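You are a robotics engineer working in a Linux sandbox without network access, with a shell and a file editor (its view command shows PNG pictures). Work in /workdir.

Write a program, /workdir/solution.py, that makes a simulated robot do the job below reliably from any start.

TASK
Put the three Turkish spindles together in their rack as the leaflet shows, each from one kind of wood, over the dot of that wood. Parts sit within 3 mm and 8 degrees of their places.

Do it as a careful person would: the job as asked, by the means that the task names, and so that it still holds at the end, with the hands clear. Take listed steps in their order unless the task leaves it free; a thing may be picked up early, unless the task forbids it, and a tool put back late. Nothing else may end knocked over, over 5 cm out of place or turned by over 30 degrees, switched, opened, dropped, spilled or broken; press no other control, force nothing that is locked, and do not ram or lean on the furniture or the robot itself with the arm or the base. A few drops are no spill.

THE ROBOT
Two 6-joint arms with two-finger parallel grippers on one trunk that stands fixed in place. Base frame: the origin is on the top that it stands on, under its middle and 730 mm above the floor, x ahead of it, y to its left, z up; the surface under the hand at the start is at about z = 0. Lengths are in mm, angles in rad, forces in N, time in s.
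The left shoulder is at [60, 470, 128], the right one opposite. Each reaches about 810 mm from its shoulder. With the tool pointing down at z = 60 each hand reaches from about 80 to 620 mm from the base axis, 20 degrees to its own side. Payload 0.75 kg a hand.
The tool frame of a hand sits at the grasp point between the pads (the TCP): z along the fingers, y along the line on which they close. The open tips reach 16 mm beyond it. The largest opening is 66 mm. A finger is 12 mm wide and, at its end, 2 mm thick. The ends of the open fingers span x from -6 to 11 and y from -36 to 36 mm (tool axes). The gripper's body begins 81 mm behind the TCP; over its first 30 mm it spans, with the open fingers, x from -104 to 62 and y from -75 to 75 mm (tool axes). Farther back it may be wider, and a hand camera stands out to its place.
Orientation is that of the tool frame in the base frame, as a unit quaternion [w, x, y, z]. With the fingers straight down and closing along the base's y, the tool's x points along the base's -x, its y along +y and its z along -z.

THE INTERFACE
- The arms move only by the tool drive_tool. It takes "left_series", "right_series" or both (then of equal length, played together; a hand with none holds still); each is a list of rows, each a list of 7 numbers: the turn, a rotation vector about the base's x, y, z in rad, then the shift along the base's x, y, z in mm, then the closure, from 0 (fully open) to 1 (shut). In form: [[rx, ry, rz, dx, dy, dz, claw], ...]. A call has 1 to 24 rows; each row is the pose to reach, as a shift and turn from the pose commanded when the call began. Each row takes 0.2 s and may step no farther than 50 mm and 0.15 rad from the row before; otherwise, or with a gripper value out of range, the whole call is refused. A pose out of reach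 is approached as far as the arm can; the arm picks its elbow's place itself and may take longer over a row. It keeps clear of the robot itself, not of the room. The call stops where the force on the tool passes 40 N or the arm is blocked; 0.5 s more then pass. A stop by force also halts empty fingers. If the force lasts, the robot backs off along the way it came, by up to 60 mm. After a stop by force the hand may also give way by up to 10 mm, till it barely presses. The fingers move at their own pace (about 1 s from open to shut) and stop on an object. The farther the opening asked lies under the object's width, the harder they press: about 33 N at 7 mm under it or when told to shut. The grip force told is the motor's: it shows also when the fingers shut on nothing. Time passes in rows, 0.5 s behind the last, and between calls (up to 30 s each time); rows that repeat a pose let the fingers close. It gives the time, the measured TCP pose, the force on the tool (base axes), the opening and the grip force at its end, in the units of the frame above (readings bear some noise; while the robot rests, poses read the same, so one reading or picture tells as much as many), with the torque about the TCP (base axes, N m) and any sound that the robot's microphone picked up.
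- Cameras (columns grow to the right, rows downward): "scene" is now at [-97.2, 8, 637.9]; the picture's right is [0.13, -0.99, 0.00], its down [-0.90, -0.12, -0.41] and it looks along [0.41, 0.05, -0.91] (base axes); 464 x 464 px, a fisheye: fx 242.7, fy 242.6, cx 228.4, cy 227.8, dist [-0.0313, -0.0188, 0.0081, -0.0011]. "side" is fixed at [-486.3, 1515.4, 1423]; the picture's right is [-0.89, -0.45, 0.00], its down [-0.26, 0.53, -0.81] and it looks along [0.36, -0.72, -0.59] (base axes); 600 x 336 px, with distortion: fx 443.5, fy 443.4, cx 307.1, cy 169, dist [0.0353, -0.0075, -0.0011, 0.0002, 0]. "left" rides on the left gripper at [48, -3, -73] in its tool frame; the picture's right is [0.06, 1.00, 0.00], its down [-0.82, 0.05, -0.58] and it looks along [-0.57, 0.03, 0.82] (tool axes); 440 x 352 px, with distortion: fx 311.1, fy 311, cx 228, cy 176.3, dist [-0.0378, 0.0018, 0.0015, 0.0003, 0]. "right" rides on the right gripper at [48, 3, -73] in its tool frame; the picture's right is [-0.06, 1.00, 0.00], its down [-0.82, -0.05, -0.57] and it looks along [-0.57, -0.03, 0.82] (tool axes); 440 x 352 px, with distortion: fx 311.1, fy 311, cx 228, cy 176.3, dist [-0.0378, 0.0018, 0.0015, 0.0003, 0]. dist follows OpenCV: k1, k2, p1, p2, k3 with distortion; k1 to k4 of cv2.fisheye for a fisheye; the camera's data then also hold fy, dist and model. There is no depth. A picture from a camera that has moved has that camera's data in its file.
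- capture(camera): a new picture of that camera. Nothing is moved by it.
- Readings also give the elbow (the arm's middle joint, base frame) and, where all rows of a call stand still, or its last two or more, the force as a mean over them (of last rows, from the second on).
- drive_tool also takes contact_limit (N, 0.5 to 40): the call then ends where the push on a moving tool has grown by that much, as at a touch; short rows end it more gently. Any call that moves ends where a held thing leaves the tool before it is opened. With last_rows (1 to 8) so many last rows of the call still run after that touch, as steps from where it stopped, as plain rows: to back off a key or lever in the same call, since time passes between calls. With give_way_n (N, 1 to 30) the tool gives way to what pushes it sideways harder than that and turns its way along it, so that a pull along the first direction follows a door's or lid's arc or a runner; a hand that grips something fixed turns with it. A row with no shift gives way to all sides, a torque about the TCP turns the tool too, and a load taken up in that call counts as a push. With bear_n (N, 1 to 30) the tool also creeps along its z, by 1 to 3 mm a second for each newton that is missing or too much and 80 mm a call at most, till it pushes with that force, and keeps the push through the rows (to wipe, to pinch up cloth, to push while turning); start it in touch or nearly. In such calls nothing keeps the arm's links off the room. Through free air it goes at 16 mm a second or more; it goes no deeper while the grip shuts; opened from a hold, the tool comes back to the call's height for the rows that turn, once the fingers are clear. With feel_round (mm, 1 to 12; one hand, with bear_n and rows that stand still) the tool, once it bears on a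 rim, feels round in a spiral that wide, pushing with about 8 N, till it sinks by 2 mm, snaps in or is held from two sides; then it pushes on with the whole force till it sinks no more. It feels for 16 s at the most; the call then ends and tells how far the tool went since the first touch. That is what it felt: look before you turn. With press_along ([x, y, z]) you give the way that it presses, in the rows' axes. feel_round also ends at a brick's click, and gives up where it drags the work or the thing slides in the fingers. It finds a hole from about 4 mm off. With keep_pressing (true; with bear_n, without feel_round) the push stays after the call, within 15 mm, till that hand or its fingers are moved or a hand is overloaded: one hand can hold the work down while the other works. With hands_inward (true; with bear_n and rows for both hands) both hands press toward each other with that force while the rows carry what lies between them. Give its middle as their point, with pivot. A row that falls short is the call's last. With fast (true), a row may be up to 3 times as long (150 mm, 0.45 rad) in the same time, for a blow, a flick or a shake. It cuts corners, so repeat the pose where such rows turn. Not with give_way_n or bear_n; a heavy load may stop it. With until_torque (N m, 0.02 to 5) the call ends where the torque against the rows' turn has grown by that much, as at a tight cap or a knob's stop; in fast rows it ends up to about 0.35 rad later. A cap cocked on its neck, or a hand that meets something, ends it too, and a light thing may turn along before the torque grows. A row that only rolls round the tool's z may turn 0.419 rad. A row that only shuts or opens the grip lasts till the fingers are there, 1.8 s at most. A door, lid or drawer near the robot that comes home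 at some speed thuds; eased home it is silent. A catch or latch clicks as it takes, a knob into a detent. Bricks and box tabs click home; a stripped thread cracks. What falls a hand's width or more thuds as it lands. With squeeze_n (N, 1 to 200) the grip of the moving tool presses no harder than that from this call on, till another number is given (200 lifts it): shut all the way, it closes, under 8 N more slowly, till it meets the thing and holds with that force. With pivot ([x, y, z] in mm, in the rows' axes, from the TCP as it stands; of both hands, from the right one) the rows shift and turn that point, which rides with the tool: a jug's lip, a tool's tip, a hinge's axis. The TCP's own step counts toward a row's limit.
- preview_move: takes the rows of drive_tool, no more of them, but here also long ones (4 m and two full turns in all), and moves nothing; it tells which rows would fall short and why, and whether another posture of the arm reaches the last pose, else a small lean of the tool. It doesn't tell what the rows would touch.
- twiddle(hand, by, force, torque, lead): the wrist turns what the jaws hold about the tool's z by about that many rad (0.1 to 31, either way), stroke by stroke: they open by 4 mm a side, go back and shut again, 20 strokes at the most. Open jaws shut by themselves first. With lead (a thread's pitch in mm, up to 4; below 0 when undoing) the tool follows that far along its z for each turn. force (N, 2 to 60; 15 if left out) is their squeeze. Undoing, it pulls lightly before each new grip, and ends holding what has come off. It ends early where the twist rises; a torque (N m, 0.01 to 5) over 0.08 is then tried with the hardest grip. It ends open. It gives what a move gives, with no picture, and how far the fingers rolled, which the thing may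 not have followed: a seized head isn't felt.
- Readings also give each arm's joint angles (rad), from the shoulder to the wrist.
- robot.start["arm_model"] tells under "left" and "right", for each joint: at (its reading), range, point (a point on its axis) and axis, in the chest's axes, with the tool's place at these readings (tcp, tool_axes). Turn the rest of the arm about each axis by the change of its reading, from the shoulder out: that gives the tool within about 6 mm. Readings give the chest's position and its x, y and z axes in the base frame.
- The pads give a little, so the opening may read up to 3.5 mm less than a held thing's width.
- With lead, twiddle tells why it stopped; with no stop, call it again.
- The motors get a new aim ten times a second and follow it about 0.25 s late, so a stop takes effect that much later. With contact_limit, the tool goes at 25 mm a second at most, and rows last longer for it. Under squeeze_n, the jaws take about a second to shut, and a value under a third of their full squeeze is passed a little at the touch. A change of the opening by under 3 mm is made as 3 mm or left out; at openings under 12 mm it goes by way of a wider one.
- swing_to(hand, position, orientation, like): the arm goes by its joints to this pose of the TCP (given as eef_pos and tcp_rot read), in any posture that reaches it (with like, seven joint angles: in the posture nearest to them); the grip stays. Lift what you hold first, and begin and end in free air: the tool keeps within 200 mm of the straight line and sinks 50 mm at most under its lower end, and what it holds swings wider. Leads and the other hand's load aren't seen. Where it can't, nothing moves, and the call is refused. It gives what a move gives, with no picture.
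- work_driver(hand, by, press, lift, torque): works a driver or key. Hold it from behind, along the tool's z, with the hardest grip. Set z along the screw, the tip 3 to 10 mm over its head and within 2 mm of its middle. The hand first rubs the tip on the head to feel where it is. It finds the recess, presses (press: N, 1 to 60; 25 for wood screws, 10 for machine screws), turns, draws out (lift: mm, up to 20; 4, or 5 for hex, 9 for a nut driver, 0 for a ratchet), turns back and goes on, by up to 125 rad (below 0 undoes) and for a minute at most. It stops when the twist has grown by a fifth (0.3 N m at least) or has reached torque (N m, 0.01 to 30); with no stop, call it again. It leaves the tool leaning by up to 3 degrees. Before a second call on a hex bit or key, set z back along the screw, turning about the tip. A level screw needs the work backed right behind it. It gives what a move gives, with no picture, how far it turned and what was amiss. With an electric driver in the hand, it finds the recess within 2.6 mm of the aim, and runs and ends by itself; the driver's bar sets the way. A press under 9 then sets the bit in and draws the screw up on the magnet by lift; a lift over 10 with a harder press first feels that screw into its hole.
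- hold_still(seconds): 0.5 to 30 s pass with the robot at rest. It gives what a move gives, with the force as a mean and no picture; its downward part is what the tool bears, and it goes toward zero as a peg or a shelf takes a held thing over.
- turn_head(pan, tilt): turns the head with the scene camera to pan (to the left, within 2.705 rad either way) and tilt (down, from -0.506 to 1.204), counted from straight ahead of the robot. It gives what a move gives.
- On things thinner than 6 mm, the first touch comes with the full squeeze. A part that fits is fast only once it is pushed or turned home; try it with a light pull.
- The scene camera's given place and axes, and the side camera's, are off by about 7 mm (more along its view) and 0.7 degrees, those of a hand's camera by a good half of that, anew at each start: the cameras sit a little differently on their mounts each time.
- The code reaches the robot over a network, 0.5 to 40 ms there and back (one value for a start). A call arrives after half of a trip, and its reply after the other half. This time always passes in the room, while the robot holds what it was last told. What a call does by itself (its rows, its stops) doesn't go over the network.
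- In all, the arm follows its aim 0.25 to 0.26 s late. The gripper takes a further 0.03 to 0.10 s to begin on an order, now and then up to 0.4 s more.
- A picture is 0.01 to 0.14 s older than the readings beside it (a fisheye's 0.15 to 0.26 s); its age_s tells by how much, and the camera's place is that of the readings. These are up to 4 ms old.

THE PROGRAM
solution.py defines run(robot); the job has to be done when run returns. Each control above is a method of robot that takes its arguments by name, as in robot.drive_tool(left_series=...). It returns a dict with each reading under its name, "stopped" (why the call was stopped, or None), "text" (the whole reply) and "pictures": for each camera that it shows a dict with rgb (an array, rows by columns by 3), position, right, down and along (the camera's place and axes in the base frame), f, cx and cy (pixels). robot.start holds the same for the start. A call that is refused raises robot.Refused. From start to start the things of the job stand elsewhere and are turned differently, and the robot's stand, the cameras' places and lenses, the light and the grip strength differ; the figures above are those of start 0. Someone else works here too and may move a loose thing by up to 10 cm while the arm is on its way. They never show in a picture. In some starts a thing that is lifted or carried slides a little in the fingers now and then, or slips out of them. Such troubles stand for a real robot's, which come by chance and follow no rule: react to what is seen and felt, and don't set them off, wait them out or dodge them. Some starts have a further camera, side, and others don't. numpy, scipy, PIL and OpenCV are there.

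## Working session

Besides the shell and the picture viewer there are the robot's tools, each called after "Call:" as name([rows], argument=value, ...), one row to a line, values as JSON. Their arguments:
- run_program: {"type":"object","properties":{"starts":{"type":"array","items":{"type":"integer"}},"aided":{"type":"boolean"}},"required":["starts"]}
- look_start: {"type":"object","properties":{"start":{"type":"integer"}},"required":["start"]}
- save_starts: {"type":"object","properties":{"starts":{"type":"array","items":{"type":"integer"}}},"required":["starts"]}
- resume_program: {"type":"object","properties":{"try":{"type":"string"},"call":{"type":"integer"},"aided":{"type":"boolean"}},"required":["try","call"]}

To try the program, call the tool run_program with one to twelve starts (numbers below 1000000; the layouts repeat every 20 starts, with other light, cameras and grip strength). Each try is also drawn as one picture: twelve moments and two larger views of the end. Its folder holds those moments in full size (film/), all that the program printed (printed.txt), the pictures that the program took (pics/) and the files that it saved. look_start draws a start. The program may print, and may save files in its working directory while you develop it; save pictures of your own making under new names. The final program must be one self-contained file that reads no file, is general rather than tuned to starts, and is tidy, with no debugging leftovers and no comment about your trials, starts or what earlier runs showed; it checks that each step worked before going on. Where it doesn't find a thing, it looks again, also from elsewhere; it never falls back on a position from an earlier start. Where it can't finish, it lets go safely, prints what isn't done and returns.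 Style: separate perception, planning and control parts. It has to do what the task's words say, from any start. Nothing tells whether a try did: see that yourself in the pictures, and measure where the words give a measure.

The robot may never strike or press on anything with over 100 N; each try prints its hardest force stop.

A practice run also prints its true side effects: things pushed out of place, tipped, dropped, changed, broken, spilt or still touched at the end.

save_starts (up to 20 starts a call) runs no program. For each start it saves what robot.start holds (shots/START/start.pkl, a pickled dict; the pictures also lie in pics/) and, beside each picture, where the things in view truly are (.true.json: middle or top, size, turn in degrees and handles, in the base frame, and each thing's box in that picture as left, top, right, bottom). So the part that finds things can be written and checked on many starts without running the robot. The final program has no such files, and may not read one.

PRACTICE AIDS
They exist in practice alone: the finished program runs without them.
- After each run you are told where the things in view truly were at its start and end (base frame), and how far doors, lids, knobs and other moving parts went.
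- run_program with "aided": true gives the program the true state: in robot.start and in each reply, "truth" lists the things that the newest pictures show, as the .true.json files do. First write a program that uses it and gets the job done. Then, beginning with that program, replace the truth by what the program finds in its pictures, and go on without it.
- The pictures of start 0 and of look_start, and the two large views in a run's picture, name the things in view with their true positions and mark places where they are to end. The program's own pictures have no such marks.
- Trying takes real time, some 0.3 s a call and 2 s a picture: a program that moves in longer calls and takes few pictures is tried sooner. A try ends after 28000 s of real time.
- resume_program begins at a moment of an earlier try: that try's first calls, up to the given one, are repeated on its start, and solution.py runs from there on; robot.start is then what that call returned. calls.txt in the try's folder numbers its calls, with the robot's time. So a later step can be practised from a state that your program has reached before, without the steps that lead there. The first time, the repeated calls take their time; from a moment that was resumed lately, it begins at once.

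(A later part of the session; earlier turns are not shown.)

Call:
run_program(starts=[302,304,307,309,311,313,314,315,316,317,318,319])

```text
start 302: the program ran to its end; ended at 962 s after 695 calls; force stops 0; side effects: none; picture: runs/023_start302/film.png
truly, at the start (base frame, mm): walnut thick arm middle [485.0, 65.0, 19.0], turned 78.0 degrees; walnut thin arm middle [275.0, -360.0, 19.0], turned -90.0 degrees; walnut shaft middle [406.0, -314.0, 72.0], turned -90.0 degrees; padauk thick arm middle [284.0, 328.0, 19.0], turned -65.0 degrees; padauk thin arm middle [275.0, -260.0, 19.0], turned -90.0 degrees; padauk shaft middle [404.0, -374.0, 72.0], turned -90.0 degrees; maple thick arm middle [200.0, 173.0, 19.0], turned -107.0 degrees; maple thin arm middle [275.0, -310.0, 19.0], turned -90.0 degrees; maple shaft middle [406.0, -254.0, 72.0], turned -90.0 degrees; spindle rack middle [315.0, -30.0, 68.0], turned -90.0 degrees; spindle rack kit board middle [335.0, -30.0, 27.0], turned -90.0 degrees; spindle rack leaflet middle [621.0, -30.0, 213.0], turned -90.0 degrees
truly, at the end (base frame, mm): walnut thick arm middle [315.0, 82.0, 125.0], turned 90.0 degrees; walnut thin arm middle [315.0, 82.0, 125.0], turned -90.0 degrees; walnut shaft middle [314.0, 81.0, 106.0], turned -135.0 degrees; padauk thick arm middle [315.0, -30.0, 125.0], turned -90.0 degrees; padauk thin arm middle [315.0, -30.0, 125.0], turned -90.0 degrees; padauk shaft middle [315.0, -30.0, 106.0], turned -71.0 degrees; maple thick arm middle [315.0, -141.0, 125.0], turned 90.0 degrees; maple thin arm middle [315.0, -142.0, 125.0], turned -90.0 degrees; maple shaft middle [315.0, -141.0, 106.0], turned -59.0 degrees
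Note: the walnut thick arm has slid in the fingers.
Note: the padauk thin arm has slid in the fingers.

start 304: the program ran to its end; ended at 973 s after 710 calls; force stops 0; side effects: none; picture: runs/023_start304/film.png
truly, at the start (base frame, mm): walnut thick arm middle [152.0, 172.0, 11.0], turned 93.0 degrees; walnut thin arm middle [275.0, -310.0, 19.0], turned -90.0 degrees; walnut shaft middle [406.0, -264.0, 72.0], turned -90.0 degrees; padauk thick arm middle [466.0, 157.0, 19.0], turned -131.0 degrees; padauk thin arm middle [275.0, -210.0, 19.0], turned -90.0 degrees; padauk shaft middle [404.0, -324.0, 72.0], turned -90.0 degrees; maple thick arm middle [489.0, 299.0, 19.0], turned 121.0 degrees; maple thin arm middle [275.0, -260.0, 19.0], turned -90.0 degrees; maple shaft middle [406.0, -204.0, 72.0], turned -90.0 degrees; spindle rack middle [315.0, 20.0, 68.0], turned -90.0 degrees; spindle rack kit board middle [335.0, 20.0, 27.0], turned -90.0 degrees; spindle rack leaflet middle [621.0, 20.0, 213.0], turned -90.0 degrees
truly, at the end (base frame, mm): walnut thick arm middle [315.0, 132.0, 125.0], turned 90.0 degrees; walnut thin arm middle [315.0, 133.0, 125.0], turned -91.0 degrees; walnut shaft middle [315.0, 133.0, 106.0], turned -76.0 degrees; padauk thick arm middle [315.0, 20.0, 125.0], turned 90.0 degrees; padauk thin arm middle [315.0, 20.0, 125.0], turned -90.0 degrees; padauk shaft middle [316.0, 19.0, 106.0], turned -50.0 degrees; maple thick arm middle [315.0, -92.0, 125.0], turned -90.0 degrees; maple thin arm middle [315.0, -92.0, 125.0], turned -90.0 degrees; maple shaft middle [316.0, -91.0, 106.0], turned -78.0 degrees
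Note: the maple thick arm has slid in the fingers.

start 307: the program ran to its end; ended at 1443 s after 912 calls; force stops 0; side effects: none; picture: runs/023_start307/film.png
truly, at the start (base frame, mm): walnut thick arm middle [187.0, 312.0, 19.0], turned 123.0 degrees; walnut thin arm middle [275.0, -310.0, 19.0], turned -90.0 degrees; walnut shaft middle [406.0, -264.0, 72.0], turned -90.0 degrees; padauk thick arm middle [530.0, 358.0, 11.0], turned 91.0 degrees; padauk thin arm middle [275.0, -210.0, 19.0], turned -90.0 degrees; padauk shaft middle [404.0, -324.0, 72.0], turned -90.0 degrees; maple thick arm middle [183.0, 179.0, 19.0], turned -53.0 degrees; maple thin arm middle [275.0, -260.0, 19.0], turned -90.0 degrees; maple shaft middle [406.0, -204.0, 72.0], turned -90.0 degrees; spindle rack middle [315.0, 20.0, 68.0], turned -90.0 degrees; spindle rack kit board middle [335.0, 20.0, 27.0], turned -90.0 degrees; spindle rack leaflet middle [621.0, 20.0, 213.0], turned -90.0 degrees
truly, at the end (base frame, mm): walnut thick arm middle [315.0, 132.0, 125.0], turned 90.0 degrees; walnut thin arm middle [315.0, 132.0, 125.0], turned -90.0 degrees; walnut shaft middle [316.0, 133.0, 106.0], turned -140.0 degrees; padauk thick arm middle [316.0, 20.0, 125.0], turned 90.0 degrees; padauk thin arm middle [316.0, 20.0, 125.0], turned -90.0 degrees; padauk shaft middle [316.0, 21.0, 106.0], turned -67.0 degrees; maple thick arm middle [316.0, -92.0, 125.0], turned -90.0 degrees; maple thin arm middle [316.0, -92.0, 125.0], turned -90.0 degrees; maple shaft middle [316.0, -92.0, 106.0], turned 157.0 degrees
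Note: the maple thick arm is not where it was.
Note: the walnut thin arm has slid in the fingers.
Note: the padauk thin arm is not where it was.
Note: the maple thin arm is not where it was.
Note: the maple thin arm is not where it was.

start 309: the program ran to its end; ended at 1044 s after 755 calls; force stops 0; side effects: none; picture: runs/023_start309/film.png
truly, at the start (base frame, mm): walnut thick arm middle [496.0, 16.0, 19.0], turned -80.0 degrees; walnut thin arm middle [275.0, -410.0, 19.0], turned -90.0 degrees; walnut shaft middle [406.0, -364.0, 72.0], turned -90.0 degrees; padauk thick arm middle [293.0, 260.0, 19.0], turned 86.0 degrees; padauk thin arm middle [275.0, -310.0, 19.0], turned -90.0 degrees; padauk shaft middle [404.0, -424.0, 72.0], turned -90.0 degrees; maple thick arm middle [515.0, 231.0, 17.0], turned 142.0 degrees; maple thin arm middle [275.0, -360.0, 19.0], turned -90.0 degrees; maple shaft middle [406.0, -304.0, 72.0], turned -90.0 degrees; spindle rack middle [315.0, -80.0, 68.0], turned -90.0 degrees; spindle rack kit board middle [335.0, -80.0, 27.0], turned -90.0 degrees; spindle rack leaflet middle [621.0, -80.0, 213.0], turned -90.0 degrees
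truly, at the end (base frame, mm): walnut thick arm middle [315.0, 32.0, 125.0], turned 90.0 degrees; walnut thin arm middle [315.0, 32.0, 125.0], turned 91.0 degrees; walnut shaft middle [315.0, 32.0, 106.0], turned -160.0 degrees; padauk thick arm middle [315.0, -80.0, 125.0], turned 90.0 degrees; padauk thin arm middle [315.0, -80.0, 125.0], turned -90.0 degrees; padauk shaft middle [315.0, -79.0, 106.0], turned 69.0 degrees; maple thick arm middle [315.0, -192.0, 125.0], turned 90.0 degrees; maple thin arm middle [315.0, -192.0, 125.0], turned -90.0 degrees; maple shaft middle [315.0, -192.0, 106.0], turned -19.0 degrees; spindle rack middle [315.0, -80.0, 68.0], turned -90.0 degrees
Note: the walnut thin arm has been moved.
Note: the walnut thin arm is not where it was.
Note: the walnut thin arm has slid in the fingers.

start 311: the program ran to its end; ended at 870 s after 641 calls; force stops 0; side effects: none; picture: runs/023_start311/film.png
truly, at the start (base frame, mm): walnut thick arm middle [471.0, 154.0, 19.0], turned -176.0 degrees; walnut thin arm middle [275.0, -310.0, 19.0], turned -90.0 degrees; walnut shaft middle [406.0, -264.0, 72.0], turned -90.0 degrees; padauk thick arm middle [259.0, 381.0, 19.0], turned 71.0 degrees; padauk thin arm middle [275.0, -210.0, 19.0], turned -90.0 degrees; padauk shaft middle [404.0, -324.0, 72.0], turned -90.0 degrees; maple thick arm middle [486.0, 369.0, 19.0], turned -33.0 degrees; maple thin arm middle [275.0, -260.0, 19.0], turned -90.0 degrees; maple shaft middle [406.0, -204.0, 72.0], turned -90.0 degrees; spindle rack middle [315.0, 20.0, 68.0], turned -90.0 degrees; spindle rack kit board middle [335.0, 20.0, 27.0], turned -90.0 degrees; spindle rack leaflet middle [621.0, 20.0, 213.0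], turned -90.0 degrees
truly, at the end (base frame, mm): walnut thick arm middle [315.0, 132.0, 125.0], turned 90.0 degrees; walnut thin arm middle [315.0, 132.0, 125.0], turned -90.0 degrees; walnut shaft middle [315.0, 132.0, 106.0], turned -141.0 degrees; padauk thick arm middle [315.0, 20.0, 125.0], turned -90.0 degrees; padauk thin arm middle [315.0, 20.0, 125.0], turned -90.0 degrees; padauk shaft middle [315.0, 20.0, 106.0], turned -41.0 degrees; maple thick arm middle [315.0, -92.0, 125.0], turned -90.0 degrees; maple thin arm middle [315.0, -92.0, 125.0], turned -90.0 degrees; maple shaft middle [315.0, -91.0, 106.0], turned -80.0 degrees

start 313: the program ran to its end; ended at 1038 s after 774 calls; force stops 0; side effects: none; picture: runs/023_start313/film.png
truly, at the start (base frame, mm): walnut thick arm middle [396.0, -18.0, 19.0], turned -92.0 degrees; walnut thin arm middle [275.0, -410.0, 19.0], turned -90.0 degrees; walnut shaft middle [406.0, -364.0, 72.0], turned -90.0 degrees; padauk thick arm middle [378.0, 282.0, 19.0], turned 175.0 degrees; padauk thin arm middle [275.0, -310.0, 19.0], turned -90.0 degrees; padauk shaft middle [404.0, -424.0, 72.0], turned -90.0 degrees; maple thick arm middle [209.0, 289.0, 19.0], turned -90.0 degrees; maple thin arm middle [275.0, -360.0, 19.0], turned -90.0 degrees; maple shaft middle [406.0, -304.0, 72.0], turned -90.0 degrees; spindle rack middle [315.0, -80.0, 68.0], turned -90.0 degrees; spindle rack kit board middle [335.0, -80.0, 27.0], turned -90.0 degrees; spindle rack leaflet middle [621.0, -80.0, 213.0], turned -90.0 degrees
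truly, at the end (base frame, mm): walnut thick arm middle [315.0, 32.0, 125.0], turned 90.0 degrees; walnut thin arm middle [315.0, 32.0, 125.0], turned 90.0 degrees; walnut shaft middle [315.0, 32.0, 106.0], turned -101.0 degrees; padauk thick arm middle [316.0, -80.0, 125.0], turned 90.0 degrees; padauk thin arm middle [315.0, -80.0, 125.0], turned -90.0 degrees; padauk shaft middle [316.0, -80.0, 106.0], turned -51.0 degrees; maple thick arm middle [316.0, -192.0, 125.0], turned -90.0 degrees; maple thin arm middle [316.0, -192.0, 125.0], turned -90.0 degrees; maple shaft middle [316.0, -192.0, 106.0], turned -157.0 degrees; spindle rack middle [315.0, -80.0, 68.0], turned -90.0 degrees
Note: the walnut thick arm has been moved.
Note: the walnut thick arm is not where it was.
Note: the walnut thick arm has been moved.

start 314: the program ran to its end; ended at 920 s after 675 calls; force stops 0; side effects: none; picture: runs/023_start314/film.png
truly, at the start (base frame, mm): walnut thick arm middle [323.0, 414.0, 19.0], turned 33.0 degrees; walnut thin arm middle [275.0, -260.0, 19.0], turned -90.0 degrees; walnut shaft middle [406.0, -214.0, 72.0], turned -90.0 degrees; padauk thick arm middle [244.0, 305.0, 19.0], turned 146.0 degrees; padauk thin arm middle [275.0, -160.0, 19.0], turned -90.0 degrees; padauk shaft middle [404.0, -274.0, 72.0], turned -90.0 degrees; maple thick arm middle [472.0, 410.0, 19.0], turned -4.0 degrees; maple thin arm middle [275.0, -210.0, 19.0], turned -90.0 degrees; maple shaft middle [406.0, -154.0, 72.0], turned -90.0 degrees; spindle rack middle [315.0, 70.0, 68.0], turned -90.0 degrees; spindle rack kit board middle [335.0, 70.0, 27.0], turned -90.0 degrees; spindle rack leaflet middle [621.0, 70.0, 213.0], turned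 -90.0 degrees
truly, at the end (base frame, mm): walnut thick arm middle [315.0, 182.0, 125.0], turned -90.0 degrees; walnut thin arm middle [315.0, 182.0, 125.0], turned -90.0 degrees; walnut shaft middle [316.0, 182.0, 106.0], turned -158.0 degrees; padauk thick arm middle [315.0, 70.0, 125.0], turned 90.0 degrees; padauk thin arm middle [315.0, 70.0, 125.0], turned 90.0 degrees; padauk shaft middle [316.0, 70.0, 106.0], turned -173.0 degrees; maple thick arm middle [315.0, -42.0, 125.0], turned -90.0 degrees; maple thin arm middle [316.0, -42.0, 125.0], turned -90.0 degrees; maple shaft middle [316.0, -42.0, 106.0], turned 139.0 degrees; spindle rack middle [315.0, 70.0, 68.0], turned -90.0 degrees

start 315: the program ran to its end; ended at 1100 s after 790 calls; force stops 0; side effects: none; picture: runs/023_start315/film.png
truly, at the start (base frame, mm): walnut thick arm middle [225.0, 254.0, 19.0], turned 31.0 degrees; walnut thin arm middle [275.0, -310.0, 19.0], turned -90.0 degrees; walnut shaft middle [406.0, -264.0, 72.0], turned -90.0 degrees; padauk thick arm middle [460.0, 317.0, 19.0], turned 50.0 degrees; padauk thin arm middle [275.0, -210.0, 19.0], turned -90.0 degrees; padauk shaft middle [404.0, -324.0, 72.0], turned -90.0 degrees; maple thick arm middle [430.0, 161.0, 19.0], turned 139.0 degrees; maple thin arm middle [275.0, -260.0, 19.0], turned -90.0 degrees; maple shaft middle [406.0, -204.0, 72.0], turned -90.0 degrees; spindle rack middle [315.0, 20.0, 68.0], turned -90.0 degrees; spindle rack kit board middle [335.0, 20.0, 27.0], turned -90.0 degrees; spindle rack leaflet middle [621.0, 20.0, 213.0], turned -90.0 degrees
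truly, at the end (base frame, mm): walnut thick arm middle [315.0, 132.0, 125.0], turned 90.0 degrees; walnut thin arm middle [315.0, 132.0, 125.0], turned -90.0 degrees; walnut shaft middle [315.0, 132.0, 106.0], turned -129.0 degrees; padauk thick arm middle [315.0, 20.0, 125.0], turned -90.0 degrees; padauk thin arm middle [315.0, 20.0, 125.0], turned -91.0 degrees; padauk shaft middle [315.0, 20.0, 106.0], turned -50.0 degrees; maple thick arm middle [315.0, -92.0, 125.0], turned 90.0 degrees; maple thin arm middle [315.0, -93.0, 125.0], turned -90.0 degrees; maple shaft middle [316.0, -93.0, 106.0], turned 148.0 degrees
Note: the left arm was stopped: stopped in row 6 (left hand): the held thing left the tool; the commanded pose is now the measured one.
Note: the walnut thick arm slipped from the fingers.
Note: the walnut thick arm has slid in the fingers.
Note: the padauk thick arm has been moved.
Note: the padauk thick arm is not where it was.
Note: the right arm was stopped: stopped (right hand): the held thing left the tool; the commanded pose is now the measured one.
Note: the padauk thin arm slipped from the fingers.

start 316: the program ran to its end; ended at 924 s after 683 calls; force stops 0; side effects: none; picture: runs/023_start316/film.png
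truly, at the start (base frame, mm): walnut thick arm middle [364.0, 389.0, 19.0], turned -92.0 degrees; walnut thin arm middle [275.0, -310.0, 19.0], turned -90.0 degrees; walnut shaft middle [406.0, -264.0, 72.0], turned -90.0 degrees; padauk thick arm middle [186.0, 278.0, 19.0], turned -134.0 degrees; padauk thin arm middle [275.0, -210.0, 19.0], turned -90.0 degrees; padauk shaft middle [404.0, -324.0, 72.0], turned -90.0 degrees; maple thick arm middle [455.0, 259.0, 19.0], turned -6.0 degrees; maple thin arm middle [275.0, -260.0, 19.0], turned -90.0 degrees; maple shaft middle [406.0, -204.0, 72.0], turned -90.0 degrees; spindle rack middle [315.0, 20.0, 68.0], turned -90.0 degrees; spindle rack kit board middle [335.0, 20.0, 27.0], turned -90.0 degrees; spindle rack leaflet middle [622.0, 18.0, 213.0], turned -91.0 degrees
truly, at the end (base frame, mm): walnut thick arm middle [315.0, 132.0, 125.0], turned -90.0 degrees; walnut thin arm middle [315.0, 132.0, 125.0], turned -91.0 degrees; walnut shaft middle [315.0, 132.0, 106.0], turned -49.0 degrees; padauk thick arm middle [315.0, 20.0, 125.0], turned 90.0 degrees; padauk thin arm middle [315.0, 20.0, 125.0], turned -90.0 degrees; padauk shaft middle [316.0, 20.0, 106.0], turned -40.0 degrees; maple thick arm middle [315.0, -93.0, 125.0], turned -90.0 degrees; maple thin arm middle [315.0, -92.0, 125.0], turned -90.0 degrees; maple shaft middle [316.0, -93.0, 106.0], turned 134.0 degrees

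start 317: the program ran to its end; ended at 872 s after 648 calls; force stops 0; side effects: none; picture: runs/023_start317/film.png
truly, at the start (base frame, mm): walnut thick arm middle [200.0, 261.0, 19.0], turned 139.0 degrees; walnut thin arm middle [275.0, -260.0, 19.0], turned -90.0 degrees; walnut shaft middle [406.0, -214.0, 72.0], turned -90.0 degrees; padauk thick arm middle [284.0, 387.0, 19.0], turned 89.0 degrees; padauk thin arm middle [275.0, -160.0, 19.0], turned -90.0 degrees; padauk shaft middle [404.0, -274.0, 72.0], turned -90.0 degrees; maple thick arm middle [476.0, 315.0, 19.0], turned 81.0 degrees; maple thin arm middle [275.0, -210.0, 19.0], turned -90.0 degrees; maple shaft middle [406.0, -154.0, 72.0], turned -90.0 degrees; spindle rack middle [315.0, 70.0, 68.0], turned -90.0 degrees; spindle rack kit board middle [335.0, 70.0, 27.0], turned -90.0 degrees; spindle rack leaflet middle [621.0, 70.0, 213.0], turned -90.0 degrees
truly, at the end (base frame, mm): walnut thick arm middle [315.0, 182.0, 125.0], turned 90.0 degrees; walnut thin arm middle [315.0, 182.0, 125.0], turned -90.0 degrees; walnut shaft middle [316.0, 182.0, 106.0], turned -131.0 degrees; padauk thick arm middle [315.0, 70.0, 125.0], turned 90.0 degrees; padauk thin arm middle [315.0, 70.0, 125.0], turned 90.0 degrees; padauk shaft middle [316.0, 70.0, 106.0], turned -179.0 degrees; maple thick arm middle [315.0, -42.0, 125.0], turned 90.0 degrees; maple thin arm middle [315.0, -41.0, 125.0], turned -90.0 degrees; maple shaft middle [315.0, -42.0, 106.0], turned -80.0 degrees; spindle rack middle [315.0, 70.0, 68.0], turned -90.0 degrees

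start 318: the program ran to its end; ended at 939 s after 685 calls; force stops 0; side effects: none; picture: runs/023_start318/film.png
truly, at the start (base frame, mm): walnut thick arm middle [463.0, 105.0, 19.0], turned -175.0 degrees; walnut thin arm middle [275.0, -260.0, 19.0], turned -90.0 degrees; walnut shaft middle [406.0, -214.0, 72.0], turned -90.0 degrees; padauk thick arm middle [446.0, 191.0, 19.0], turned 34.0 degrees; padauk thin arm middle [275.0, -160.0, 19.0], turned -90.0 degrees; padauk shaft middle [404.0, -274.0, 72.0], turned -90.0 degrees; maple thick arm middle [203.0, 335.0, 19.0], turned 94.0 degrees; maple thin arm middle [275.0, -210.0, 19.0], turned -90.0 degrees; maple shaft middle [406.0, -154.0, 72.0], turned -90.0 degrees; spindle rack middle [315.0, 70.0, 68.0], turned -90.0 degrees; spindle rack kit board middle [335.0, 70.0, 27.0], turned -90.0 degrees; spindle rack leaflet middle [621.0, 70.0, 213.0], turned -90.0 degrees
truly, at the end (base frame, mm): walnut thick arm middle [315.0, 182.0, 125.0], turned 90.0 degrees; walnut thin arm middle [315.0, 182.0, 125.0], turned -90.0 degrees; walnut shaft middle [316.0, 183.0, 106.0], turned -131.0 degrees; padauk thick arm middle [315.0, 70.0, 125.0], turned 90.0 degrees; padauk thin arm middle [315.0, 70.0, 125.0], turned 90.0 degrees; padauk shaft middle [315.0, 71.0, 106.0], turned -41.0 degrees; maple thick arm middle [315.0, -42.0, 125.0], turned -90.0 degrees; maple thin arm middle [315.0, -42.0, 125.0], turned -90.0 degrees; maple shaft middle [316.0, -41.0, 106.0], turned 169.0 degrees

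start 319: the program ran to its end; ended at 917 s after 686 calls; force stops 0; side effects: none; picture: runs/023_start319/film.png
truly, at the start (base frame, mm): walnut thick arm middle [492.0, 356.0, 19.0], turned 152.0 degrees; walnut thin arm middle [275.0, -310.0, 19.0], turned -90.0 degrees; walnut shaft middle [406.0, -264.0, 72.0], turned -90.0 degrees; padauk thick arm middle [435.0, 261.0, 19.0], turned 151.0 degrees; padauk thin arm middle [275.0, -210.0, 19.0], turned -90.0 degrees; padauk shaft middle [404.0, -324.0, 72.0], turned -90.0 degrees; maple thick arm middle [220.0, 189.0, 19.0], turned 95.0 degrees; maple thin arm middle [275.0, -260.0, 19.0], turned -90.0 degrees; maple shaft middle [406.0, -204.0, 72.0], turned -90.0 degrees; spindle rack middle [315.0, 20.0, 68.0], turned -90.0 degrees; spindle rack kit board middle [335.0, 20.0, 27.0], turned -90.0 degrees; spindle rack leaflet middle [621.0, 20.0, 213.0], turned -90.0 degrees
truly, at the end (base frame, mm): walnut thick arm middle [315.0, 132.0, 125.0], turned 90.0 degrees; walnut thin arm middle [315.0, 132.0, 125.0], turned -90.0 degrees; walnut shaft middle [315.0, 132.0, 106.0], turned -139.0 degrees; padauk thick arm middle [315.0, 20.0, 125.0], turned 90.0 degrees; padauk thin arm middle [315.0, 20.0, 125.0], turned -91.0 degrees; padauk shaft middle [315.0, 19.0, 106.0], turned -51.0 degrees; maple thick arm middle [315.0, -92.0, 125.0], turned 90.0 degrees; maple thin arm middle [315.0, -92.0, 125.0], turned -90.0 degrees; maple shaft middle [315.0, -91.0, 106.0], turned -80.0 degrees
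```

```bash
cd /workdir && cmp solution.py w/solution_020.py && echo same; for p in "slipped from" "has slid" "grip on" "has been moved" "not where it was" "Not done" "go in"; do echo "$p: $(cat runs/02[013]_*/printed.txt | grep -c "$p") lines in tries: $(grep -l "$p" runs/02[013]_*/printed.txt | sed 's/.*start//; s/\/.*//' | tr '\n' ' ')"; done; cat runs/02[013]_*/printed.txt | sed -E 's/(walnut|padauk|maple) (thick arm|thin arm|shaft)/PART/' | cut -c1-70 | sort | uniq -c; ls -d runs/02[013]_* | wc -l
```

```text
same
slipped from: 5 lines in tries: 211 201 208 315 
has slid: 16 lines in tries: 211 214 215 216 218 200 206 229 302 304 307 309 315 
grip on: 1 lines in tries: 229 
has been moved: 8 lines in tries: 202 201 234 309 313 315 
not where it was: 15 lines in tries: 211 201 234 307 309 313 315 
Not done: 0 lines in tries: 
go in: 1 lines in tries: 213 
      1 Note: the PART does not go in.
      8 Note: the PART has been moved.
     16 Note: the PART has slid in the fingers.
     15 Note: the PART is not where it was.
      5 Note: the PART slipped from the fingers.
      1 Note: the grip on the PART failed.
      2 Note: the left arm was stopped: stopped (left hand): the held thing le
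      1 Note: the left arm was stopped: stopped in row 14 (left hand): the hel
      1 Note: the left arm was stopped: stopped in row 6 (left hand): the held
      1 Note: the right arm was stopped: stopped (right hand): the held thing 
36
```

View /workdir/runs/023_start315/film.png

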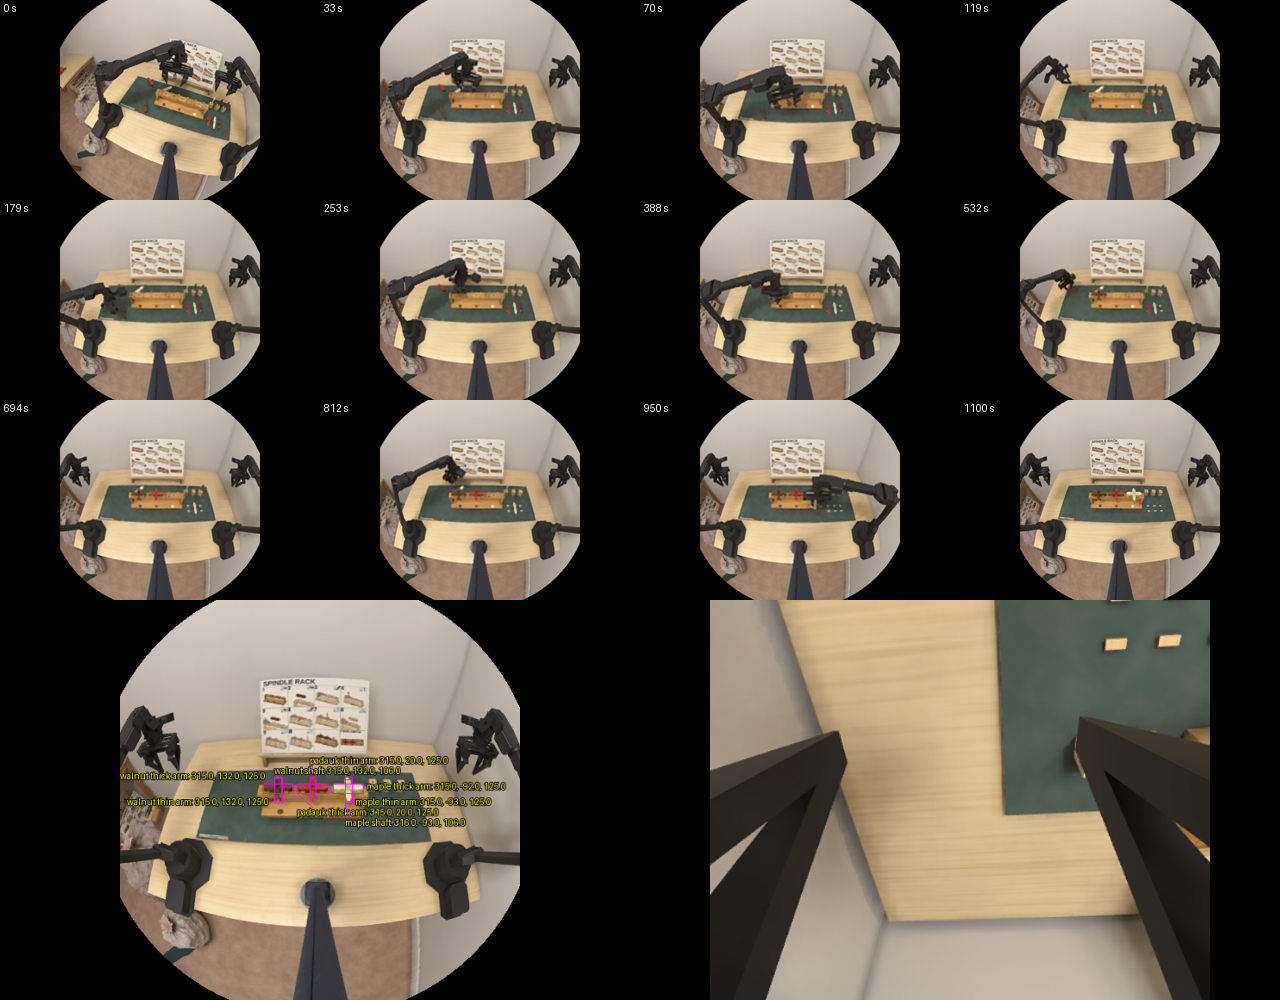

